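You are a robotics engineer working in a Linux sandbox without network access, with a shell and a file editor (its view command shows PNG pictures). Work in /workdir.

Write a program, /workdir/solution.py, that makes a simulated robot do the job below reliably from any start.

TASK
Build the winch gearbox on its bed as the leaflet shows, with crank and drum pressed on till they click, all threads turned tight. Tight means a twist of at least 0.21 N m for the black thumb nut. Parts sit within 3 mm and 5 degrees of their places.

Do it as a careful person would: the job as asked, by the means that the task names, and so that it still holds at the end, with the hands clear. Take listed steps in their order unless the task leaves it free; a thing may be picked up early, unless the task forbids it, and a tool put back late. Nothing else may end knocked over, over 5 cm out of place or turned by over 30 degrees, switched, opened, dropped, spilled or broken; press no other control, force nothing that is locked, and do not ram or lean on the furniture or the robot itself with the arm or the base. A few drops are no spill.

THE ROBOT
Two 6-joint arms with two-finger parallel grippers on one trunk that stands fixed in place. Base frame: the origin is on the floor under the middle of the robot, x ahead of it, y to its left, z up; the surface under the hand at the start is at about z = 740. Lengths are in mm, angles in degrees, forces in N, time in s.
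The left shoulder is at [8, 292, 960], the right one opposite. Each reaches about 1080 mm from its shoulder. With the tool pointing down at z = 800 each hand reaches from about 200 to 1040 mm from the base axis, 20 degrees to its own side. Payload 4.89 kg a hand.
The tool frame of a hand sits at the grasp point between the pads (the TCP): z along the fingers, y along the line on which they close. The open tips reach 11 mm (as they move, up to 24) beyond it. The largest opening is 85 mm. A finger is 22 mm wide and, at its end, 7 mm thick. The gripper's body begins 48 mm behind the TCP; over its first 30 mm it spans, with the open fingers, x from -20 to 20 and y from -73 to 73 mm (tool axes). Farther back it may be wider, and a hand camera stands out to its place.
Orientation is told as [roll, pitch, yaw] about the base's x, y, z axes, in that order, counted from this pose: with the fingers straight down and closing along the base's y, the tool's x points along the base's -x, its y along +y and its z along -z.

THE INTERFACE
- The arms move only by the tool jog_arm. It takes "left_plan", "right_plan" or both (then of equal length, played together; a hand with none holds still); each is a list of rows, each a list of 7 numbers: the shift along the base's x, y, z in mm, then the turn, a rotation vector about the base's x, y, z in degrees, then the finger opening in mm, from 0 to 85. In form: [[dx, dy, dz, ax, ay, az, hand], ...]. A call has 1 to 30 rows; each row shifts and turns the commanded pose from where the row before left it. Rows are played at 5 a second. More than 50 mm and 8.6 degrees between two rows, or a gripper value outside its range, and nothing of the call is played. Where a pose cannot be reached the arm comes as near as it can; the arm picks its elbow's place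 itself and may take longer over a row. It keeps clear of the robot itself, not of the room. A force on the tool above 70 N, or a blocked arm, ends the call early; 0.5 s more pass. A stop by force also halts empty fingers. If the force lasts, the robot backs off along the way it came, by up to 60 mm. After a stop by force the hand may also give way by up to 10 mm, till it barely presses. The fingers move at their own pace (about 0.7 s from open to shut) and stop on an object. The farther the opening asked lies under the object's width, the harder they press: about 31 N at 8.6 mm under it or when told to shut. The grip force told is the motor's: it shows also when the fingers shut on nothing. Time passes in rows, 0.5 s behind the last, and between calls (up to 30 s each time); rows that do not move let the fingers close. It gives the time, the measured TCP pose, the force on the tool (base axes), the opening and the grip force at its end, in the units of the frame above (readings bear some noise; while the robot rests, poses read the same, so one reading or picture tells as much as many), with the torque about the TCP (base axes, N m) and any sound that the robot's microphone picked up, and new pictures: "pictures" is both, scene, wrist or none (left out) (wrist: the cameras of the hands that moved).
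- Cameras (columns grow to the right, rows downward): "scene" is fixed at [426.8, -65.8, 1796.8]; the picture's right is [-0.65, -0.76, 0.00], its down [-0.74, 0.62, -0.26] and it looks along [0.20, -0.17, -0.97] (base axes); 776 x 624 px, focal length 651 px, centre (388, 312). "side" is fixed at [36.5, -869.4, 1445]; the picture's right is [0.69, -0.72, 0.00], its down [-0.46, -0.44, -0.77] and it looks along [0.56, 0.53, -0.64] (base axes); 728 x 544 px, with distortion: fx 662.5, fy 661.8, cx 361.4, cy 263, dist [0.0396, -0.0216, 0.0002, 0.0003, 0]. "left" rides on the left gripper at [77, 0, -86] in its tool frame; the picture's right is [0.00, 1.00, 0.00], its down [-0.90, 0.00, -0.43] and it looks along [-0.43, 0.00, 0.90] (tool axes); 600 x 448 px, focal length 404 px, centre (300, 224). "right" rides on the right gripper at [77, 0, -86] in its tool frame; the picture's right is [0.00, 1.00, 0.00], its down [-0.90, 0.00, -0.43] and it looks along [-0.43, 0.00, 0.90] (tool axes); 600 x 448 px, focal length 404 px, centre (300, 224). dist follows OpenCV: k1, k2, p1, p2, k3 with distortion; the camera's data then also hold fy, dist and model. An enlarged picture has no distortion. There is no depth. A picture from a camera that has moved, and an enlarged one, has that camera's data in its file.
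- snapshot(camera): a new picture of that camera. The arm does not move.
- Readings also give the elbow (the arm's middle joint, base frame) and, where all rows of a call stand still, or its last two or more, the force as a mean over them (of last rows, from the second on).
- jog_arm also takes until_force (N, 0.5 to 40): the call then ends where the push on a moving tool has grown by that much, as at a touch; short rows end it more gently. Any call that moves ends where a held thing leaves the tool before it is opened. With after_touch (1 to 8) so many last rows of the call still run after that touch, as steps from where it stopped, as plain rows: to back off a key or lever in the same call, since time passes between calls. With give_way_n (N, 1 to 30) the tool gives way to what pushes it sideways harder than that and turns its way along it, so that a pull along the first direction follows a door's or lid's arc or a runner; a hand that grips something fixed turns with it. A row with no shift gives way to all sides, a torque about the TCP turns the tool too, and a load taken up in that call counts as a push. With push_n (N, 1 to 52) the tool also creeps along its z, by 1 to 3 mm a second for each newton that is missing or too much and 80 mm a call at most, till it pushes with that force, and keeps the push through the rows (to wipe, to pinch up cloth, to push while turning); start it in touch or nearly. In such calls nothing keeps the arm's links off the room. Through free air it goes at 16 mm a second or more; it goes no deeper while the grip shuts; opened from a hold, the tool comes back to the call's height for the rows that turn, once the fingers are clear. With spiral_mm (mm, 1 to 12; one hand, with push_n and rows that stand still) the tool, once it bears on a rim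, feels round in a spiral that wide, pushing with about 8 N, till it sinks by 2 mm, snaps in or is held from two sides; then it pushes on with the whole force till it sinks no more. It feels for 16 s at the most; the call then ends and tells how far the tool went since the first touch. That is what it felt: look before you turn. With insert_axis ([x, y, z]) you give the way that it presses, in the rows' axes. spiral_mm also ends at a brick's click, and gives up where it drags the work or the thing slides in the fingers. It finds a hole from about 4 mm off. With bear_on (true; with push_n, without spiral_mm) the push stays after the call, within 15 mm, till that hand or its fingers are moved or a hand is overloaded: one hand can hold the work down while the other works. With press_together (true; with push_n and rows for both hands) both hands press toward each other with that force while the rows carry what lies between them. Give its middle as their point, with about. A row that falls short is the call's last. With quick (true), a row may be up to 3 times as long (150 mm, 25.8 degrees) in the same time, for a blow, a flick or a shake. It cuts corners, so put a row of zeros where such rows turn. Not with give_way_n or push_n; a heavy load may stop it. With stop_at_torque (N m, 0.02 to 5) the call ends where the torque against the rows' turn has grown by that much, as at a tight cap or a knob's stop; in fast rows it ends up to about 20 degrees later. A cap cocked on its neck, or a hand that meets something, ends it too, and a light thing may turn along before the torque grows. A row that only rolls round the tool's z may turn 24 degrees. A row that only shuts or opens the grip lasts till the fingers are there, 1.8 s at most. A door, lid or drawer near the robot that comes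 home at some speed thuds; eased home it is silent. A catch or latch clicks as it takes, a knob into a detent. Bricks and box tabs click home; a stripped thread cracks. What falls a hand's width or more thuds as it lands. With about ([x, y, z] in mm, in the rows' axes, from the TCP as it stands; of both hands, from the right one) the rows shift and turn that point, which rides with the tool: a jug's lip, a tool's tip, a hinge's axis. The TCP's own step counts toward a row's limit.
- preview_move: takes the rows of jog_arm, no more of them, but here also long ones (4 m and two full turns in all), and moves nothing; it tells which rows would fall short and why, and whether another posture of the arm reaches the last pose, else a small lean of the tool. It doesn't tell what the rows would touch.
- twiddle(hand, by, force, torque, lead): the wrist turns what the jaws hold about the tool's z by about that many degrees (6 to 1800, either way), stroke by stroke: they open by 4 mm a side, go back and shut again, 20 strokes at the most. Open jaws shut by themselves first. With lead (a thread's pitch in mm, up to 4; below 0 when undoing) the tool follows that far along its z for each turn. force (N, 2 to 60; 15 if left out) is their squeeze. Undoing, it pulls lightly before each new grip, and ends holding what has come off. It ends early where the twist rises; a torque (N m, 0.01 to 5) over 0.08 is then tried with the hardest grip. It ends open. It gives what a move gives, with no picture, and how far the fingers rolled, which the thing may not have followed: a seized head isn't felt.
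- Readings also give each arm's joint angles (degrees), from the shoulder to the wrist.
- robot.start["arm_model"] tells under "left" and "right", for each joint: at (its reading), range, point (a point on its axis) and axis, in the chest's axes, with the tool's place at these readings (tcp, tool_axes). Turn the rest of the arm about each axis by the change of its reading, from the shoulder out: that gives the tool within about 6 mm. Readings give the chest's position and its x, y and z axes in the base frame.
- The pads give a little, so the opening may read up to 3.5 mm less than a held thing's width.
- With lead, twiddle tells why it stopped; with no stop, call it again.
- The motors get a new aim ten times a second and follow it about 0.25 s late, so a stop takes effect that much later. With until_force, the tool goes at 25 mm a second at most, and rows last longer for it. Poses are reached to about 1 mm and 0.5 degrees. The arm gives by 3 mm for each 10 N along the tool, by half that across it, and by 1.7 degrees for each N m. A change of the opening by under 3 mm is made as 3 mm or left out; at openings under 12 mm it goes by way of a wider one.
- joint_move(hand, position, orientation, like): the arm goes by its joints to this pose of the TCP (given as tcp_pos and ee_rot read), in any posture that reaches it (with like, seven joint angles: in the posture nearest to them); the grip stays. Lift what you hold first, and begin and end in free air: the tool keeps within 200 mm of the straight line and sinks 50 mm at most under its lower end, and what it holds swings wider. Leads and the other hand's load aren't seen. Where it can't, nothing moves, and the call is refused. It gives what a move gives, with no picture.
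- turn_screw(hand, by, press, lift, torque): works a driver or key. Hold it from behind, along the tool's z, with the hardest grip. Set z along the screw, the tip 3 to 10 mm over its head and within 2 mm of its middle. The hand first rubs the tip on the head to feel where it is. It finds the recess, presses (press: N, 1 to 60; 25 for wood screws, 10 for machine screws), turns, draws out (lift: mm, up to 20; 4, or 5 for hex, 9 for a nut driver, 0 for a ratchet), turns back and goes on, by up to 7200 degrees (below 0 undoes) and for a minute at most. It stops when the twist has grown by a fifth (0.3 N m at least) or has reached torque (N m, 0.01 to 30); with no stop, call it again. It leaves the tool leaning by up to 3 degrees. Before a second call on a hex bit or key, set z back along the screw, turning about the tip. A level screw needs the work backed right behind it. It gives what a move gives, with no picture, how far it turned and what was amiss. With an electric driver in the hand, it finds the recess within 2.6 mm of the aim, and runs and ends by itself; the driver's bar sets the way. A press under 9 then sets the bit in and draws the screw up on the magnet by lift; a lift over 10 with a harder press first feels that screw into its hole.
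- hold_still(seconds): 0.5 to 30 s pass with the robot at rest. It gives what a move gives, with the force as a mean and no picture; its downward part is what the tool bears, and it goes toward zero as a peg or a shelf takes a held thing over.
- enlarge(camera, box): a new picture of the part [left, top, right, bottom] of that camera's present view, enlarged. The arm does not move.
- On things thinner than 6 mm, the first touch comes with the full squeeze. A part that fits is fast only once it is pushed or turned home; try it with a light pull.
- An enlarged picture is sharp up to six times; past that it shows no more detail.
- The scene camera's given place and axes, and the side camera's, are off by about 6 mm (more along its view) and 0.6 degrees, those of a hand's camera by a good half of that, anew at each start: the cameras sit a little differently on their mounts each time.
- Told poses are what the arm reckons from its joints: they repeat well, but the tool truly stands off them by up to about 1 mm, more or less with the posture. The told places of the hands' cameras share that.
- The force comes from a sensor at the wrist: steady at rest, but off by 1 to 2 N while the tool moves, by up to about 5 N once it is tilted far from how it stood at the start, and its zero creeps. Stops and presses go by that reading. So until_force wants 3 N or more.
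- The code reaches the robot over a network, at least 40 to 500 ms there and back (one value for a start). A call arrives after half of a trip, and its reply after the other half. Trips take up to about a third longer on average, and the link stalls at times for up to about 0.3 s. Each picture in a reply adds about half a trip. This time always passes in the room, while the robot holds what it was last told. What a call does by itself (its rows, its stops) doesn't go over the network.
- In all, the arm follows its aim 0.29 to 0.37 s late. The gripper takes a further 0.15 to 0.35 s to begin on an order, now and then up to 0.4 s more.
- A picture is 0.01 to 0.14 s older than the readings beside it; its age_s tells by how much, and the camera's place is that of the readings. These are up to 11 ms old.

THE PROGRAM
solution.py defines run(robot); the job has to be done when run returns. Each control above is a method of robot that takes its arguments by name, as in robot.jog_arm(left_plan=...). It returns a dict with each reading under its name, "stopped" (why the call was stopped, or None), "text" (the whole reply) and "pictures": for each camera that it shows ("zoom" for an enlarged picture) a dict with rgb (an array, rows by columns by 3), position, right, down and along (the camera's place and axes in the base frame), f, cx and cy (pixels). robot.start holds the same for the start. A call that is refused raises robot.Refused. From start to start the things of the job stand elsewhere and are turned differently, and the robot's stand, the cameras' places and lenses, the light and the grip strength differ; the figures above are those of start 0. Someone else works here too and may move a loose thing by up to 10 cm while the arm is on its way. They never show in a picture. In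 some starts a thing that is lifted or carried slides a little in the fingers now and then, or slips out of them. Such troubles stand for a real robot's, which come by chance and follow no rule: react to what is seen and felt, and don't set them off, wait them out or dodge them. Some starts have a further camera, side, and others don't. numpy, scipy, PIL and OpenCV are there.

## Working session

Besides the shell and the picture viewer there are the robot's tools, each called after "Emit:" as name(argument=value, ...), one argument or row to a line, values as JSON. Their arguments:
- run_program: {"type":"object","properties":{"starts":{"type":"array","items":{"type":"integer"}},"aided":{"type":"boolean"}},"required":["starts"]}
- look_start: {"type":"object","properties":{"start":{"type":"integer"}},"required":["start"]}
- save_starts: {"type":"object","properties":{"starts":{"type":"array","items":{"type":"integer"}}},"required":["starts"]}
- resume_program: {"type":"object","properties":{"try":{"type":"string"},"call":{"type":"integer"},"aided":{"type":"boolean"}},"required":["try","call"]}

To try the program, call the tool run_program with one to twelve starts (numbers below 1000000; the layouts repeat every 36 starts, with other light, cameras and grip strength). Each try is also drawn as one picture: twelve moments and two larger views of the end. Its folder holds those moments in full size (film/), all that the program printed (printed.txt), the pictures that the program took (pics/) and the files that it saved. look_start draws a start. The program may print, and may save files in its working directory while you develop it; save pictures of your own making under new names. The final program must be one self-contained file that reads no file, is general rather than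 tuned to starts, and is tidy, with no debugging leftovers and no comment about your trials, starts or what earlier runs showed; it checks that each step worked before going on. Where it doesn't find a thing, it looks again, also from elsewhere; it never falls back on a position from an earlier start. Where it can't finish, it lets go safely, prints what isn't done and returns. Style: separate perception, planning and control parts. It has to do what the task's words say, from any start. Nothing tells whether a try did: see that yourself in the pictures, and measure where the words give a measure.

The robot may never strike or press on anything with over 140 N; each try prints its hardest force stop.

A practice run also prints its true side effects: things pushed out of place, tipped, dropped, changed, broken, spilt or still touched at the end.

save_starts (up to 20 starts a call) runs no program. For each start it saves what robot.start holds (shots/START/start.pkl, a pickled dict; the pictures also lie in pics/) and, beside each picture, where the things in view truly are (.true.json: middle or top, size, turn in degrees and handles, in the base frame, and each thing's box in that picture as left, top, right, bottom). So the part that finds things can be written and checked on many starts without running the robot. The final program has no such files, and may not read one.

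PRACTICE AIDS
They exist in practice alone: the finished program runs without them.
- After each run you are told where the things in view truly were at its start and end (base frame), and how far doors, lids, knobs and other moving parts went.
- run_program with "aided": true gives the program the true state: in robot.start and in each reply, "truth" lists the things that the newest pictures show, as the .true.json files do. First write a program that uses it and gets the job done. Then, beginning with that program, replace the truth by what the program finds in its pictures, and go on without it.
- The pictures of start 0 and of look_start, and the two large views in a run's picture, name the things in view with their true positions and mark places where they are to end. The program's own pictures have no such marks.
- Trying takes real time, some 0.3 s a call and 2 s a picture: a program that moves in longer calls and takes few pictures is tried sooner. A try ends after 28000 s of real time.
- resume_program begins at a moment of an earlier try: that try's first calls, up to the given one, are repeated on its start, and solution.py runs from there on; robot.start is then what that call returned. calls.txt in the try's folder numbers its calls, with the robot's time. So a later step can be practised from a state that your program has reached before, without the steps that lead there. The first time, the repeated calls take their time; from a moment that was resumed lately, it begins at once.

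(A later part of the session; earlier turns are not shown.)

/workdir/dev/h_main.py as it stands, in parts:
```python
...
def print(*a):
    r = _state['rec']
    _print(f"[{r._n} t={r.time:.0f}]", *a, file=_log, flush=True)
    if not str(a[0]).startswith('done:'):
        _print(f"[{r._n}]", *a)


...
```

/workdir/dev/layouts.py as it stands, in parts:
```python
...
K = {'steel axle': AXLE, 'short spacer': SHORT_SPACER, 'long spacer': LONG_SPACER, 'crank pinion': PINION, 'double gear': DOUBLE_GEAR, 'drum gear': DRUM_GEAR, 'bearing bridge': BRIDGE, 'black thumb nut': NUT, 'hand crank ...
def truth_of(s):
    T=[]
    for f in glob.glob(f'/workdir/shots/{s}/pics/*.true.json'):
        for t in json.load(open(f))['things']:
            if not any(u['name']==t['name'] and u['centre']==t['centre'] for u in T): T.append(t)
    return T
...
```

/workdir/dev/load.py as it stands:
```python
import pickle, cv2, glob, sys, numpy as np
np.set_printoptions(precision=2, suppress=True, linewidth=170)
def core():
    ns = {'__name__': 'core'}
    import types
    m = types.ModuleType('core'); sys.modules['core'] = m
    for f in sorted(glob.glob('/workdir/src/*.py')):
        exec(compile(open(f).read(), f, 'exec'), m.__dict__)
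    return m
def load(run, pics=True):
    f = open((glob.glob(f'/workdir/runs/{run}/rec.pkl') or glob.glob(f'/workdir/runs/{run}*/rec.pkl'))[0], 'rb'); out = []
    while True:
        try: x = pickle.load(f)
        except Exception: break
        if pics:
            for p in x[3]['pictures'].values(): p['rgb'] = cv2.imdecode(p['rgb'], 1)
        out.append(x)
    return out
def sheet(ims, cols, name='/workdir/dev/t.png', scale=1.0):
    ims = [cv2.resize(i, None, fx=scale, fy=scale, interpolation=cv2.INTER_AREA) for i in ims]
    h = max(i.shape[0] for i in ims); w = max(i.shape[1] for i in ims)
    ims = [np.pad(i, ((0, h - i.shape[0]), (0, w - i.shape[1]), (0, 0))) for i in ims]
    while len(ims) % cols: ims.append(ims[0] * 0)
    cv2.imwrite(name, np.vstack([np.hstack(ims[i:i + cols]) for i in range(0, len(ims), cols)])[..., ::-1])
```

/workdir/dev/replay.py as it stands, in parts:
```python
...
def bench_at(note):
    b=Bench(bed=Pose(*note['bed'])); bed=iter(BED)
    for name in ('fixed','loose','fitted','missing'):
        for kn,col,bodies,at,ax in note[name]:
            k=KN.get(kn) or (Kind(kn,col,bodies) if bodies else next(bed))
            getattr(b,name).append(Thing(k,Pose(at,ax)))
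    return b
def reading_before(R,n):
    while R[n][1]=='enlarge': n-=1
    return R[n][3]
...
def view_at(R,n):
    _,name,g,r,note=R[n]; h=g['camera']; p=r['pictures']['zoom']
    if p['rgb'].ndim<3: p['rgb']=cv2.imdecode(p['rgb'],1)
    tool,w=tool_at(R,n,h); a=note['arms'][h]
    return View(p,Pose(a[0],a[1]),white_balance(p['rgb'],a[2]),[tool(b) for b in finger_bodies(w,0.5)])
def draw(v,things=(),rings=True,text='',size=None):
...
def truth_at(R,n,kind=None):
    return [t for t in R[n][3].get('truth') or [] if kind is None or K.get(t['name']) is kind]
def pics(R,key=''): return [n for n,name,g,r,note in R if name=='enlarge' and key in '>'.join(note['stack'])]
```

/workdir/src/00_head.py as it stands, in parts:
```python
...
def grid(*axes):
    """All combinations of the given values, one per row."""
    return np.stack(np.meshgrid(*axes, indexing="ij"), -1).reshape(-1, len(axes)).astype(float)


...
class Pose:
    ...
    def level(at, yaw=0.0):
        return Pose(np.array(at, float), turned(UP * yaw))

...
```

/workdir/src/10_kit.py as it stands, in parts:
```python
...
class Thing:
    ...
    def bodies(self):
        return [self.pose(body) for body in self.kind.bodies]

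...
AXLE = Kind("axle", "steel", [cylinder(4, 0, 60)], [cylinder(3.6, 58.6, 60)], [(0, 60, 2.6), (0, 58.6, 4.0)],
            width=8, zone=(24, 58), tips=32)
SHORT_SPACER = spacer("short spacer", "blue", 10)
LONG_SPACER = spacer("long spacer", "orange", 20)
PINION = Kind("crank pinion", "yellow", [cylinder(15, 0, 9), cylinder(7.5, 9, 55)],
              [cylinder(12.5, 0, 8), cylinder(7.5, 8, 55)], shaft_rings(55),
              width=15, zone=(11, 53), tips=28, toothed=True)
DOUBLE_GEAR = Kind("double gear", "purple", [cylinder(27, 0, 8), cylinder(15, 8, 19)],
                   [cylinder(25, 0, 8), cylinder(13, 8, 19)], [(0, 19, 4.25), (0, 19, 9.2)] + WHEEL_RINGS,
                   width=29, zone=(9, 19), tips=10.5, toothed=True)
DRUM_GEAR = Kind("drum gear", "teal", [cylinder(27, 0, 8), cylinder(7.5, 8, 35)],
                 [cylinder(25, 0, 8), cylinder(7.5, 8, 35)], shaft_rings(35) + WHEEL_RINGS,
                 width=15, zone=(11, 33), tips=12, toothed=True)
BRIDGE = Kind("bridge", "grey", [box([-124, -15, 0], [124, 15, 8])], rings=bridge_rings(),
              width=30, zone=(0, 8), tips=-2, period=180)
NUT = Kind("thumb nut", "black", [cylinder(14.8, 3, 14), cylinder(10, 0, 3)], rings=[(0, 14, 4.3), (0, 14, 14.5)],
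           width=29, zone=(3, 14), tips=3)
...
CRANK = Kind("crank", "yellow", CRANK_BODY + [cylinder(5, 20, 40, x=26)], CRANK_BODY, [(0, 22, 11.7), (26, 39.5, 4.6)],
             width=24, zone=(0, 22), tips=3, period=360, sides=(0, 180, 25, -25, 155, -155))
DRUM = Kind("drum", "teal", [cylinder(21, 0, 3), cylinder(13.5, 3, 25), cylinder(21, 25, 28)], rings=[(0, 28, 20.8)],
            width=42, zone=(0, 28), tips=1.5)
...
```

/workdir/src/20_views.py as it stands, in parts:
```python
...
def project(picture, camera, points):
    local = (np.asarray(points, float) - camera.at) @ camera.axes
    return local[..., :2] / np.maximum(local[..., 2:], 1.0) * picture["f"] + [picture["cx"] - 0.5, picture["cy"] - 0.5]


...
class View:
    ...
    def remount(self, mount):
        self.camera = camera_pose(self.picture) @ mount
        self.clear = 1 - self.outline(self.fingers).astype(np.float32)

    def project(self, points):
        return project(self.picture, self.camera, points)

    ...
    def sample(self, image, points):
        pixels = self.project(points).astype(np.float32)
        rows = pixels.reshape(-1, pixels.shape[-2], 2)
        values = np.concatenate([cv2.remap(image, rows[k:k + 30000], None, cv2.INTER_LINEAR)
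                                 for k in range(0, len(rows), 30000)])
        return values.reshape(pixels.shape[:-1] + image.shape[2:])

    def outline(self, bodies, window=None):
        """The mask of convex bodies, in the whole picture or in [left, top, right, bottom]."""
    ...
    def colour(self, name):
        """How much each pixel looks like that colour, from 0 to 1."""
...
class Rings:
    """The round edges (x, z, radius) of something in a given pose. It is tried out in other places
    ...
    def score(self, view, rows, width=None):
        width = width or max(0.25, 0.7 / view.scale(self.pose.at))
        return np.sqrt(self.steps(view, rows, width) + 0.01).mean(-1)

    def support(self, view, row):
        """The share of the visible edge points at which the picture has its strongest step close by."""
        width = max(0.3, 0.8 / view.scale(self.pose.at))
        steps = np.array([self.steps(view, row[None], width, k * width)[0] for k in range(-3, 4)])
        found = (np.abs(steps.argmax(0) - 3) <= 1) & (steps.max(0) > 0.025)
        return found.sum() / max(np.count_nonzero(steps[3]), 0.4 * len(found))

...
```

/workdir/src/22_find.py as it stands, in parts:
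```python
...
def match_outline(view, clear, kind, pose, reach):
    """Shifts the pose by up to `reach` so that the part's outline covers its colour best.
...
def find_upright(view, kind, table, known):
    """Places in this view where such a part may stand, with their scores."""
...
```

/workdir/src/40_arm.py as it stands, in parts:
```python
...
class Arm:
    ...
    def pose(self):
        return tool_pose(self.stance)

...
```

View /workdir/runs/014_start5/film.png

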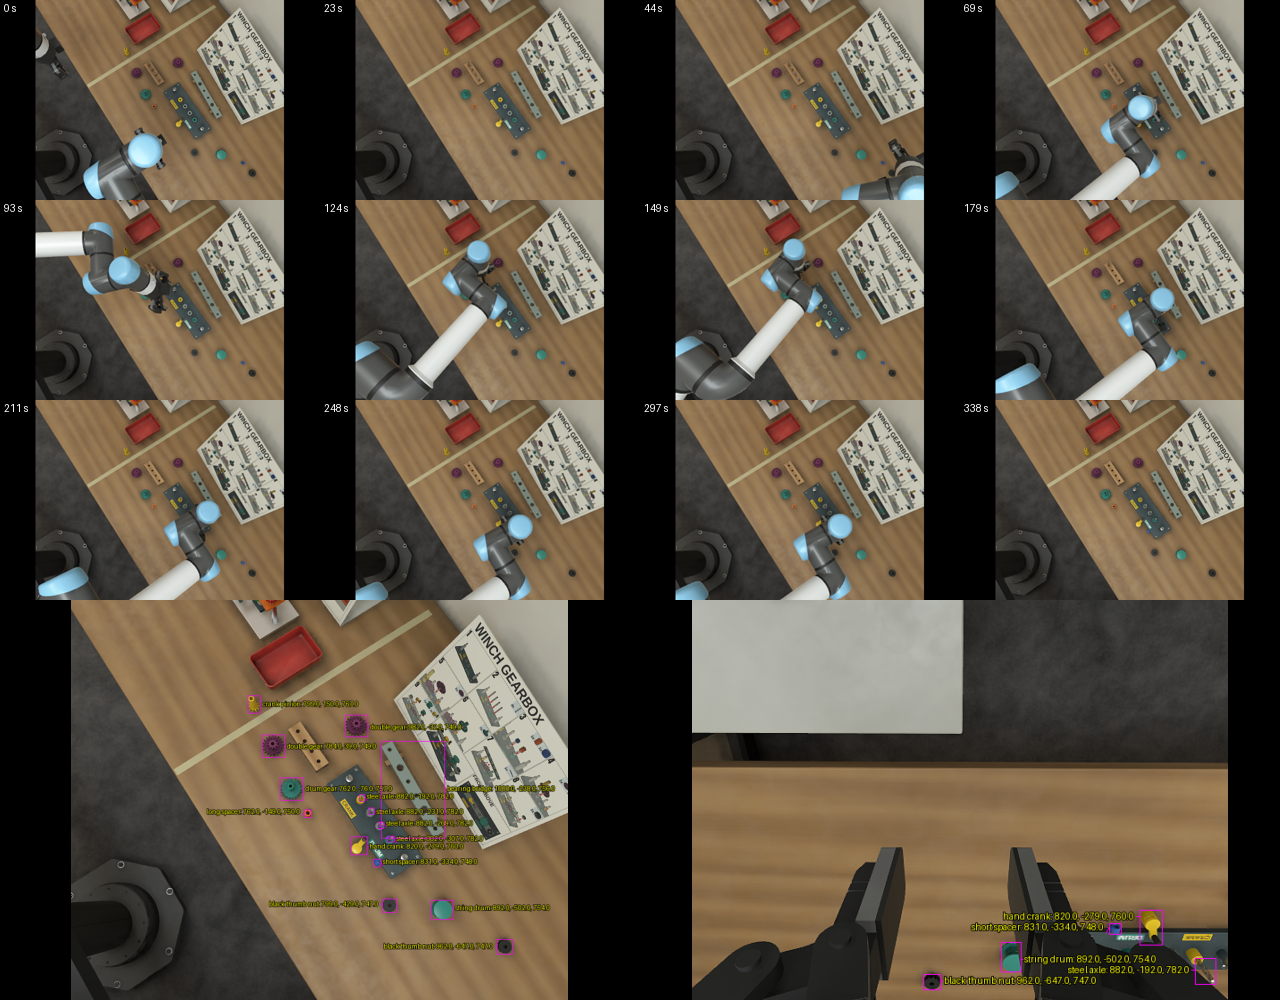

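```bash
cd /workdir/dev && cat > t_moves.py <<'E'
from replay import *
for d in sorted(sum([glob.glob('/workdir/runs/'+a+'*') for a in sys.argv[1:]],[])):
    run=d.split('/')[-1]; R=load(run,False); s=int(run.split('start')[1])%36
    known=[(t['name'],np.array(t['centre'])) for t in truth_of(s)]
    for n,name,g,r,note in R:
        for t in r.get('truth') or []:
            c=np.array(t['centre'])
            if not any(k==t['name'] and np.linalg.norm(c-p)<8 for k,p in known):
                new=not any(k==t['name'] for k,p in known); known.append((t['name'],c))
                if c[2]<770 and not new: print(run,n,t['name'],c,t['tilt'],'>'.join(note.get('stack',[]))[-40:],'step',15-note.get('to_do',0)+1)
E
python3 t_moves.py 014 | cut -c1-150 | head -40
python3 - <<'E'
from replay import *
for run,n in (('014_start8',276),('014_start12',236),('014_start26',211),('014_start8',140),('014_start8',209),('014_start14',193)):
    R=load(run,False); b=bench_at(R[n][4]); r=reading_before(R,n)
    print(run,n,'>'.join(R[n][4]['stack']),r['right_tcp_pos'],r['right_ee_rot'],'bed',b.bed.at)
    print('   ',[(t.kind.name,t.pose.at[:2].round().tolist(),round(t.pose.yaw)) for t in b.fixed[9:]+b.loose+b.missing])
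E
```

```text
014_start0 92 steel axle [ 456. -296.  746.] 92 ring>insert>carry>travel>follow>jog>call step 4
014_start0 93 steel axle [ 213. -392.    4.] 90 build>fit>let_go>grip>jog>call step 4
014_start11 84 steel axle [ 798. -157.  766.] 90 it>let_go>set_down>release>grip>jog>call step 2
014_start12 208 double gear [795. -81. 750.] 0 build>fit>bring>set_down>feel>jog>call step 9
014_start14 118 long spacer [ 865. -538.  750.] 0 build>fit>bring>set_down>feel>jog>call step 6
014_start15 123 crank pinion [734.  -2. 767.] 0 build>fit>bring>pick>follow>jog>call step 7
014_start16 279 string drum [ 632. -479.  754.] 1 build>fit>let_go>set_down>feel>jog>call step 14
014_start18 125 long spacer [ 876. -490.  750.] 0 build>fit>bring>set_down>feel>jog>call step 6
014_start18 195 drum gear [636. 158. 758.] 1 build>fit>bring>set_down>feel>jog>call step 10
014_start26 100 short spacer [ 674. -506.  745.] 0 build>fit>bring>pick>feel>jog>call step 5
014_start26 157 crank pinion [668. -13. 767.] 0 ring>insert>carry>travel>follow>jog>call step 7
014_start5 104 short spacer [ 831. -334.  748.] 90 ring>insert>carry>travel>follow>jog>call step 5
014_start6 166 drum gear [862.  26. 757.] 0 build>fit>bring>pick>follow>jog>call step 10
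014_start8 170 double gear [685. 112. 750.] 0 build>fit>bring>set_down>feel>jog>call step 9
014_start8 219 bearing bridge [ 987. -192.  756.] 0 build>fit>bring>pick>grip>jog>call step 11
014_start8 220 bearing bridge [ 961. -195.  760.] 21 build>fit>bring>pick>grip>jog>call step 11
014_start8 234 bearing bridge [ 875. -490.  744.] 0 build>fit>bring>set_down>feel>jog>call step 11
014_start8 276 build>fit>screw>height_on_pin>look [832.5, -140.2, 912.4] [-0.8, -0.8, -66.0] bed [ 831.65 -248.39  739.88]
    [('leaflet', [1029.0, -252.0], 0), ('leaflet', [1050.0, 426.0], 0), ('clutter', [0.0, 0.0], 0), ('clutter', [0.0, 0.0], 0), ('axle rack', [738.0, -50.0], -84), ('bridge rest', [958.0, -194.0], -83), ('drum', [961.0, -442.0], 0), ('crank', [734.0, -358.0], 88), ('thumb nut', [1303.0, -466.0], 0)]
014_start12 236 build>fit>check_seat>height_on_pin>look [883.7, -304.8, 901.8] [-0.1, -0.7, -119.8] bed [ 882.12 -248.18  739.98]
    [('leaflet', [1121.0, -267.0], 1), ('leaflet', [1103.0, 426.0], 0), ('clutter', [0.0, 0.0], 0), ('clutter', [0.0, 0.0], 0), ('clutter', [0.0, 0.0], 0), ('bridge rest', [1120.0, -354.0], -88), ('axle rack', [834.0, 34.0], -97), ('bridge', [1120.0, -354.0], -88), ('drum', [774.0, -625.0], 0), ('crank', [924.0, -542.0], -80), ('thumb nut', [811.0, -250.0], 0), ('thumb nut', [790.0, -350.0], 0)]
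014_start26 211 build>fit>bring>pick>grip>jog>call [911.4, 109.3, 778.9] [-0.1, 22.2, -135.0] bed [ 730.61 -249.64  739.99]
    [('leaflet', [967.0, -191.0], 0), ('leaflet', [949.0, 424.0], 0), ('clutter', [0.0, 0.0], 0), ('clutter', [0.0, 0.0], 0), ('bridge rest', [825.0, -280.0], -89), ('axle rack', [745.0, 34.0], -58), ('bridge', [825.0, -280.0], -89), ('drum', [551.0, -325.0], 0), ('crank', [1024.0, -453.0], 84), ('thumb nut', [697.0, -448.0], 0), ('thumb nut', [839.0, -463.0], 0), ('drum gear', [921.0, 118.0], 0)]
014_start8 140 build>fit>bring>pick>grip>jog>call [945.8, -7.2, 775.6] [-0.3, 15.2, -150.4] bed [ 831.65 -248.39  739.88]
    [('leaflet', [1029.0, -252.0], 0), ('leaflet', [1050.0, 426.0], 0), ('clutter', [0.0, 0.0], 0), ('clutter', [0.0, 0.0], 0), ('bridge rest', [972.0, -190.0], -86), ('axle rack', [738.0, -50.0], -84), ('bridge', [972.0, -190.0], -86), ('drum', [961.0, -442.0], 0), ('double gear', [1018.0, 99.0], 0), ('crank', [734.0, -358.0], 88), ('drum gear', [663.0, 32.0], 0), ('thumb nut', [682.0, -354.0], 0), ('thumb nut', [1303.0, -466.0], 0), ('double gear', [943.0, -8.0], 0)]
014_start8 209 build>fit>bring>pick>grip>jog>call [972.0, -201.1, 778.3] [6.0, 0.2, -85.0] bed [ 831.65 -248.39  739.88]
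    [('leaflet', [1029.0, -252.0], 0), ('leaflet', [1050.0, 426.0], 0), ('clutter', [0.0, 0.0], 0), ('clutter', [0.0, 0.0], 0), ('bridge rest', [972.0, -190.0], -86), ('axle rack', [738.0, -50.0], -84), ('drum', [961.0, -442.0], 0), ('crank', [734.0, -358.0], 88), ('thumb nut', [682.0, -354.0], 0), ('thumb nut', [1303.0, -466.0], 0), ('bridge', [974.0, -192.0], -85)]
014_start14 193 build>fit>bring>pick>grip>jog>call [983.3, -108.3, 775.8] [-0.1, -15.3, 29.8] bed [ 831.99 -249.66  739.66]
    [('leaflet', [1056.0, -269.0], 0), ('leaflet', [1050.0, 421.0], 0), ('clutter', [0.0, 0.0], 0), ('clutter', [0.0, 0.0], 0), ('bridge rest', [948.0, -300.0], -83), ('axle rack', [732.0, -88.0], -115), ('bridge', [948.0, -300.0], -83), ('drum', [869.0, -448.0], 0), ('drum gear', [1021.0, 118.0], 0), ('crank', [678.0, -528.0], -24), ('thumb nut', [800.0, -484.0], 0), ('thumb nut', [1303.0, -488.0], 0), ('double gear', [988.0, -105.0], 0)]
```

```bash
cd /workdir/dev && cat > t_seat.py <<'E'
from replay import *
from collections import defaultdict
out=defaultdict(list)
rises=np.arange(-3,22,1.0)
for d in sorted(glob.glob('/workdir/runs/014*')):
    run=d.split('/')[-1]; R=load(run,False)
    for n in pics(R,'height_on_pin'):
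        if R[n][4]['stack'][-2]!='height_on_pin': continue
        b=bench_at(R[n][4]); t=b.fitted[-1]; v=view_at(R,n)
        T=truth_at(R,n,t.kind)
        tr=min(T,key=lambda x:np.linalg.norm(np.array(x['centre'])-t.middle)) if T else None
        true=tr['foot_top_z'][0]-t.pose.at[2] if tr else np.nan
        if tr and tr['tilt']>10: continue
        e=Rings(t.kind.rings,t.pose)
        sup=[]
        for r in rises:
            rows=grid([-.8,-.4,0,.4,.8],[-.8,-.4,0,.4,.8],[r],[0]); row=rows[np.argmax(e.score(v,rows))]
            sup.append(e.support(v,row))
        sup=np.array(sup); k=sup.argmax(); far=np.abs(rises-(0 if np.isnan(true) else true))>3.2
        out[t.kind.name+('*' if 'screw' in R[n][4]['stack'] else '')].append((rises[k],true,sup[~far].max(),sup[far].max(),run,n))
for k,v in out.items():
    a=np.array([x[:4] for x in v]); print(k,len(v),'err',np.nanmin(a[:,0]-a[:,1]).round(1),np.nanmax(a[:,0]-a[:,1]).round(1),'near sup',a[:,2].min().round(2),np.median(a[:,2]).round(2),'far',np.median(a[:,3]).round(2),a[:,3].max().round(2),'margin',(a[:,2]-a[:,3]).min().round(2),[(x[4][4:],x[5],x[0],round(x[1],1)) for x in v if x[2]-x[3]<0.05])
E
python3 t_seat.py
```

```text
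axle 44 err -3.4 3.2 near sup 0.67 0.79 far 0.41 0.93 margin -0.17 [('start1', 72, np.float64(-3.0), np.float64(0.4)), ('start1', 96, np.float64(-3.0), np.float64(0.4)), ('start14', 72, np.float64(-3.0), np.float64(0.3)), ('start14', 97, np.float64(-3.0), np.float64(0.3)), ('start18', 62, np.float64(-3.0), np.float64(0.3)), ('start18', 92, np.float64(-3.0), np.float64(0.3)), ('start18', 105, np.float64(-3.0), np.float64(0.3)), ('start6', 101, np.float64(3.0), np.float64(-0.2))]
short spacer 9 err -3.4 2.0 near sup 0.55 0.55 far 0.35 0.56 margin -0.01 [('start1', 108, np.float64(-3.0), np.float64(0.4)), ('start18', 117, np.float64(-1.0), np.float64(0.3)), ('start6', 113, np.float64(-2.0), np.float64(-0.2))]
long spacer 9 err -3.1 3.1 near sup 0.54 0.6 far 0.39 0.56 margin 0.02 [('start14', 132, np.float64(-2.0), np.float64(0.3)), ('start18', 139, np.float64(-2.0), np.float64(0.3)), ('start6', 125, np.float64(-3.0), np.float64(-0.2))]
crank pinion 9 err -2.4 2.2 near sup 0.77 0.81 far 0.38 0.74 margin 0.05 [('start1', 132, np.float64(-2.0), np.float64(0.4))]
double gear 16 err -3.0 0.7 near sup 0.66 0.74 far 0.43 0.71 margin 0.02 [('start18', 166, np.float64(-1.0), np.float64(0.3))]
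drum gear 6 err -3.1 -1.0 near sup 0.77 0.8 far 0.44 0.58 margin 0.27 []
bridge 5 err -1.4 -0.1 near sup 0.56 0.59 far 0.41 0.44 margin 0.15 []
thumb nut 9 err -1.3 2.7 near sup 0.75 0.78 far 0.42 0.76 margin 0.06 []
thumb nut* 9 err -1.3 2.1 near sup 0.67 0.71 far 0.49 0.58 margin 0.11 []
drum 4 err -1.8 1.1 near sup 0.81 0.9 far 0.42 0.5 margin 0.39 []
crank 2 err 0.2 2.1 near sup 0.82 0.83 far 0.38 0.46 margin 0.38 []
```

```bash
cd /workdir/dev && cat > t_survey.py <<'E'
from replay import *
def survey_of(run):
    R=load(run,False); n1=pics(R,'pick')[0]; b=bench_at(R[n1][4]); arms=R[n1][4]['arms']; views=[]
    for n in pics(R,'explore>survey'):
        v=view_at(R,n); a=arms[R[n][2]['camera']]; v.remount(Pose(a[0],a[1])); views.append(v)
    return R,b,views
if __name__=='__main__':
  for d in sorted(glob.glob('/workdir/runs/'+sys.argv[1]+'*')):
    run=d.split('/')[-1]; s=int(run.split('start')[1])%36
    R,b,views=survey_of(run); T=[t for t in truth_of(s) if t['name'] in K]
    known=b.fixed+[t for t in b.loose if t.kind in (BRIDGE,AXLE)]
    good,bad=[],[]
    for kind in [SHORT_SPACER, LONG_SPACER, PINION, DOUBLE_GEAR, DRUM_GEAR, CRANK, DRUM, NUT]:
        M=[m for v in views for m in find_upright(v,kind,b.table,known)]
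        for t in [t for t in T if K[t['name']] is kind]:
            sc=sorted([round(m[0],2) for m in M if np.linalg.norm(m[1].pose([10*(kind is CRANK),0,0])[:2]-t['centre'][:2])<10],reverse=True)
            good.append((sc[0] if sc else 0,kind.name[:7],len(sc)))
        for m in M:
            d=[(np.linalg.norm(m[1].pose([10*(kind is CRANK),0,0])[:2]-t['centre'][:2]),K[t['name']]) for t in T]; dd,kk=min(d,key=lambda x:x[0])
            if dd>25: bad.append((round(m[0],2),kind.name[:7],(m[1].pose.at-b.bed.at)[:2].round().astype(int).tolist()))
    print(run,'weakest',sorted(good)[:3],'false',sorted(bad,reverse=True)[:4],flush=True)
E
python3 t_survey.py 014
```

```text
014_start0 weakest [(0.65, 'short s', 1), (0.75, 'crank p', 3), (0.78, 'thumb n', 1)] false []
014_start1 weakest [(0.66, 'short s', 2), (0.77, 'long sp', 2), (0.79, 'crank p', 2)] false []
014_start11 weakest [(0, 'thumb n', 0), (0.71, 'thumb n', 2), (0.75, 'short s', 2)] false [(0.61, 'thumb n', [471, -264])]
014_start12 weakest [(0, 'short s', 0), (0.77, 'crank p', 2), (0.8, 'long sp', 2)] false []
014_start14 weakest [(0, 'thumb n', 0), (0.68, 'crank', 1), (0.73, 'short s', 4)] false [(0.6, 'thumb n', [471, -239]), (0.58, 'thumb n', [467, 412])]
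014_start15 weakest [(0.59, 'short s', 1), (0.73, 'crank', 1), (0.77, 'thumb n', 1)] false [(0.59, 'thumb n', [470, 372])]
014_start16 weakest [(0.7, 'short s', 2), (0.8, 'double ', 2), (0.81, 'drum ge', 3)] false []
014_start18 weakest [(0.71, 'short s', 3), (0.75, 'crank', 1), (0.75, 'thumb n', 1)] false [(0.63, 'thumb n', [476, -148])]
014_start26 weakest [(0.69, 'short s', 2), (0.72, 'thumb n', 1), (0.8, 'double ', 1)] false []
014_start5 weakest [(0.69, 'short s', 2), (0.79, 'thumb n', 2), (0.8, 'crank p', 4)] false []
014_start6 weakest [(0.64, 'short s', 1), (0.77, 'crank p', 3), (0.77, 'thumb n', 2)] false []
014_start8 weakest [(0, 'thumb n', 0), (0.66, 'short s', 2), (0.77, 'thumb n', 2)] false [(0.64, 'thumb n', [472, -218])]
```

```bash
cd /workdir/dev && python3 - <<'E'
from t_survey import *
ims=[]
for run,name in (('014_start11','black thumb nut'),('014_start12','short spacer'),('014_start14','black thumb nut'),('014_start8','black thumb nut'),('014_start15','short spacer')):
    R,b,views=survey_of(run); s=int(run.split('start')[1]); kind=K[name]
    known=b.fixed+[t for t in b.loose if t.kind in (BRIDGE,AXLE)]
    for t in truth_of(s):
        if t['name']==name:
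            pose=Pose.level([*t['centre'][:2],740])
            if kind is NUT and any(x.kind is NUT and np.linalg.norm(x.pose.at-pose.at)<10 for x in b.loose): continue
            for i,v in enumerate(views):
                u=v.project(pose([0,0,7]))
                if 15<u[0]<585 and 15<u[1]<433:
                    clear=v.clear*(1-v.outline([body for th in known for body in th.bodies()]))
                    sc=match_outline(v,clear,kind,pose,6)[1]
                    print(run,name,i,u.round(),round(sc,2),'clear',v.sample(clear,pose([[0,0,7]])),cv2.cvtColor(v.rgb,cv2.COLOR_RGB2HSV)[int(u[1]),int(u[0])+5])
                    crop=lambda im:cv2.resize(cv2.getRectSubPix(im,(80,80),tuple(map(float,u))),None,fx=2,fy=2,interpolation=cv2.INTER_NEAREST)
                    ims.append(np.vstack([crop(v.picture['rgb']),crop(np.uint8(np.dstack([v.colour(kind.colour),v.colour(kind.colour),clear])*255))]))
sheet(ims,8)
R,b,views=survey_of('014_start12')
cv2.imwrite('t2.png',np.vstack([np.hstack([v.picture['rgb'] for v in views[i:i+3]]) for i in (0,3,6)])[::1,::1,::-1])
E
```

```text
014_start11 black thumb nut 4 [322. 224.] 0.69 clear [1.] [23.59  0.29  0.2 ]
014_start12 short spacer 4 [353. 193.] 0.58 clear [1.] [290.61   0.07   0.23]
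014_start14 black thumb nut 4 [362. 198.] 0.68 clear [1.] [28.75  0.4   0.16]
014_start8 black thumb nut 3 [235. 195.] 0.75 clear [1.] [30.36  0.15  0.17]
014_start15 short spacer 3 [250. 215.] 0.58 clear [1.] [223.06   0.44   0.32]
```

View /workdir/dev/t.png

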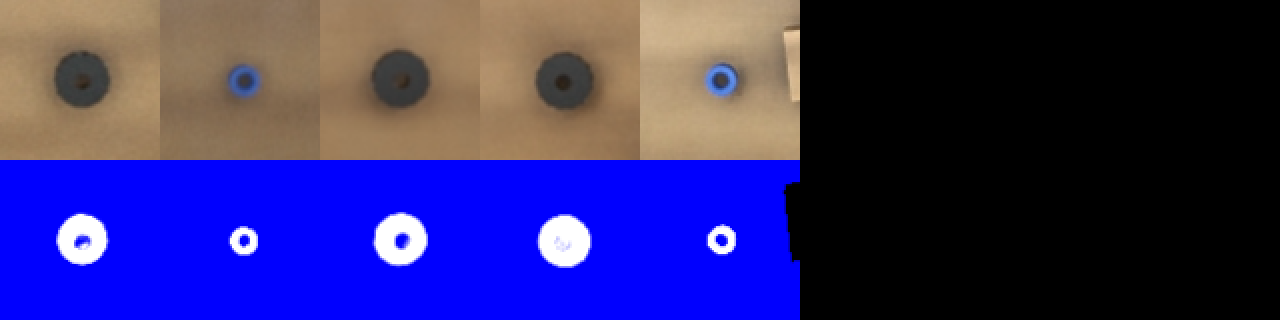

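View /workdir/dev/t2.png

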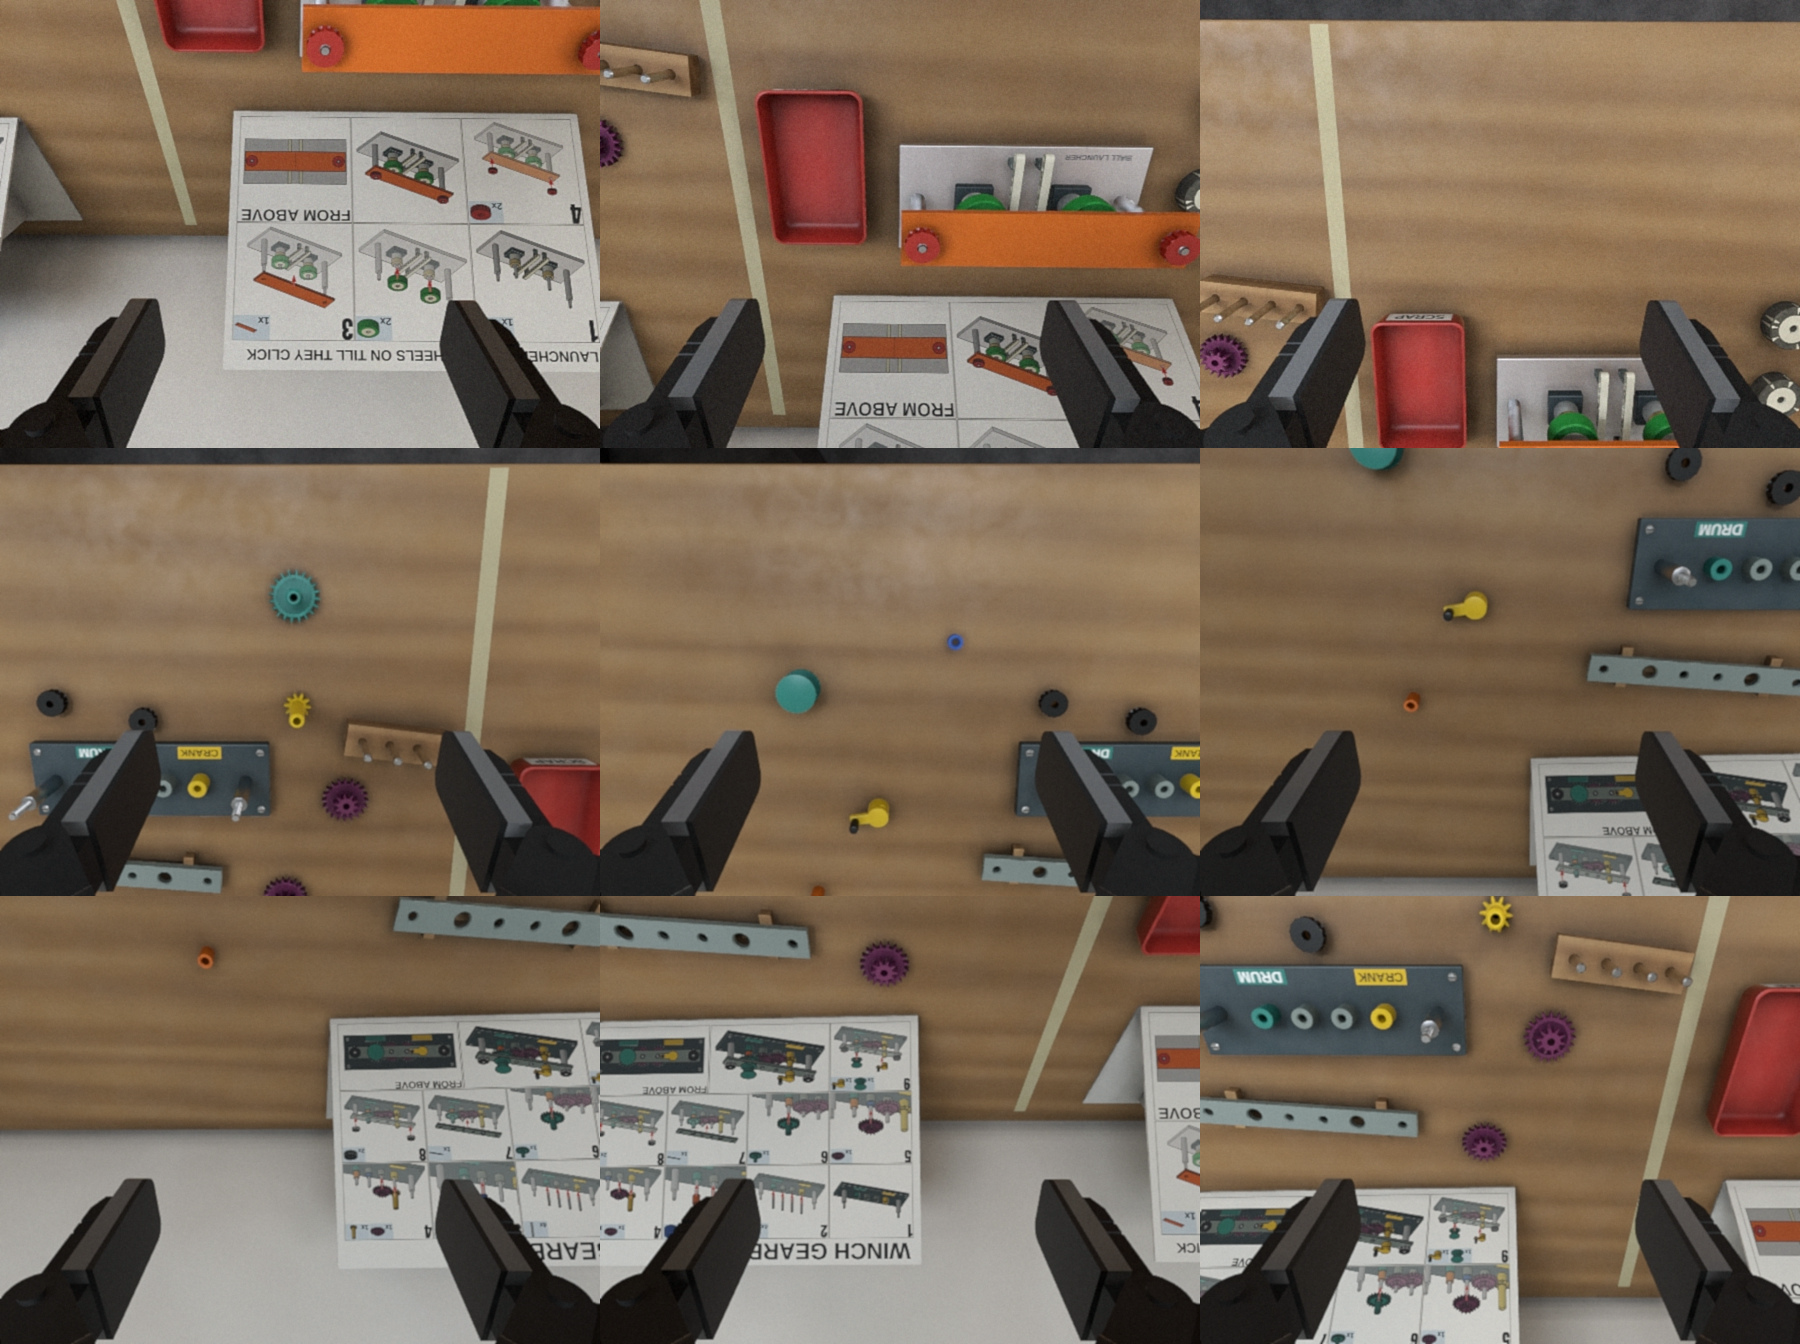

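```bash
cd /workdir/dev && python3 - <<'E'
from replay import *
ims=[]
for run,ns in (('014_start11',(87,94,96)),('014_start5',(107,109,111))):
    R=load(run,False)
    for n in ns:
        if R[n][1]=='enlarge': ims.append(draw(view_at(R,n),text=f'{run} {n}'))
sheet(ims,3)
E
cd ..; python3 dev/show.py 014_start8 203 224 bridge | cut -c1-200
```

```text
203 r insert>release>back_off 7r[0 -1 75 0 0 0]25  -> 832.1 -304.5 900.3 | -0 0 -104 w 24.8 F 0 -0 0  
204 _seat>height_on_pin>look [([974.0, -193.0, 756.0], -86.0, 0), ([974.0, -193.0, 746.0], -86.0, 0)]
205 r pick>send>travel 7r[130 104 -48 -1 -6 18]52  -> 962.3 -200.1 852.4 | 6 -0 -86 w 52.8 F -0 -1 -0  
206 pick>look [([974.0, -193.0, 756.0], -86.0, 0), ([974.0, -193.0, 746.0], -86.0, 0)]
207 r pick 5r[6 -2 -35 0 0 1]52  -> 968.2 -202.4 817.3 | 6 0 -85 w 52.8 F 0 -1 0  
208 r pick>feel 13r[4 1 -40 -0 -0 0]52 until_=8.0 -> 972.0 -201.1 778.1 | 6 0 -85 w 52.8 F 0 -1 0  
209 r pick>grip 1r[0 0 0 0 0 0]0  -> 972.0 -201.1 778.3 | 6 0 -85 w 30.4 F 0 -1 0  
210 r go>set_down>carry>travel 9r[0 0 26 -0 -0 0]0  -> 972.3 -201.2 804.6 | 6 0 -85 w 30.4 F 0 -0 -0  
211 t_go>set_down>carry>look [([974.0, -193.0, 782.0], -85.0, 0), ([974.0, -193.0, 746.0], -86.0, 0)]
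212 r let_go>set_down>feel 10r[-0 0 -32 -0 -0 0]0 until_=8.0 -> 972.2 -201.2 778.3 | 6 0 -85 w 30.4 F 0 -0 1 row 10: touch; the commanded pose now lies on the row's line, as far a 
213 r go>set_down>release>grip 1r[0 0 0 0 0 0]40  -> 972.2 -201.2 778.3 | 6 0 -85 w 40.4 F 0 -0 0  
214 r et_down>release>back_off 7r[-8 -1 75 0 0 0]40  -> 964.2 -202.3 852.8 | 6 0 -85 w 40.4 F 0 -0 -1  
215 r pick>send>travel 4r[-11 8 -0 0 -6 0]52  -> 953.7 -193.5 852.2 | 12 0 -85 w 52.4 F 0 -1 -1  
216 pick>look [([974.0, -193.0, 756.0], -85.0, 0), ([974.0, -193.0, 746.0], -86.0, 0)]
217 r pick 5r[7 0 -34 -0 0 0]52  -> 960.6 -193.8 818.1 | 12 0 -85 w 52.4 F -0 -1 -0  
218 r pick>feel 13r[8 1 -39 -0 0 0]52 until_=8.0 -> 968.6 -192.1 779.3 | 12 0 -84 w 52.4 F -0 -2 -1  
219 r pick>grip 1r[0 0 0 0 0 0]0  -> 968.9 -192.6 782.9 | 12 0 -84 w 0.0 F 1 -1 5  
220 r pick>grip 1r[0 0 0 0 0 0]52  -> 969.0 -192.6 784.3 | 12 -0 -84 w 52.0 F -1 -1 3  
221 r pick>back_off 7r[-16 -1 73 0 0 0]52  -> 952.3 -194.3 852.3 | 12 0 -84 w 51.6 F 0 -1 -1  
222 r pick>back_off 4r[1 0 5 -0 -1 0]52  -> 953.1 -193.9 857.0 | 12 -0 -84 w 51.6 F 0 -1 -0  
223 r find>view>send>travel 15r[-21 2 125 -15 1 83]85  -> 931.5 -192.7 982.3 | 0 -10 0 w 85.2 F 0 -1 -1  
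224 find>view>look [([958.0, -195.0, 756.0], -84.0, 0), ([974.0, -193.0, 746.0], -86.0, 0)]
```

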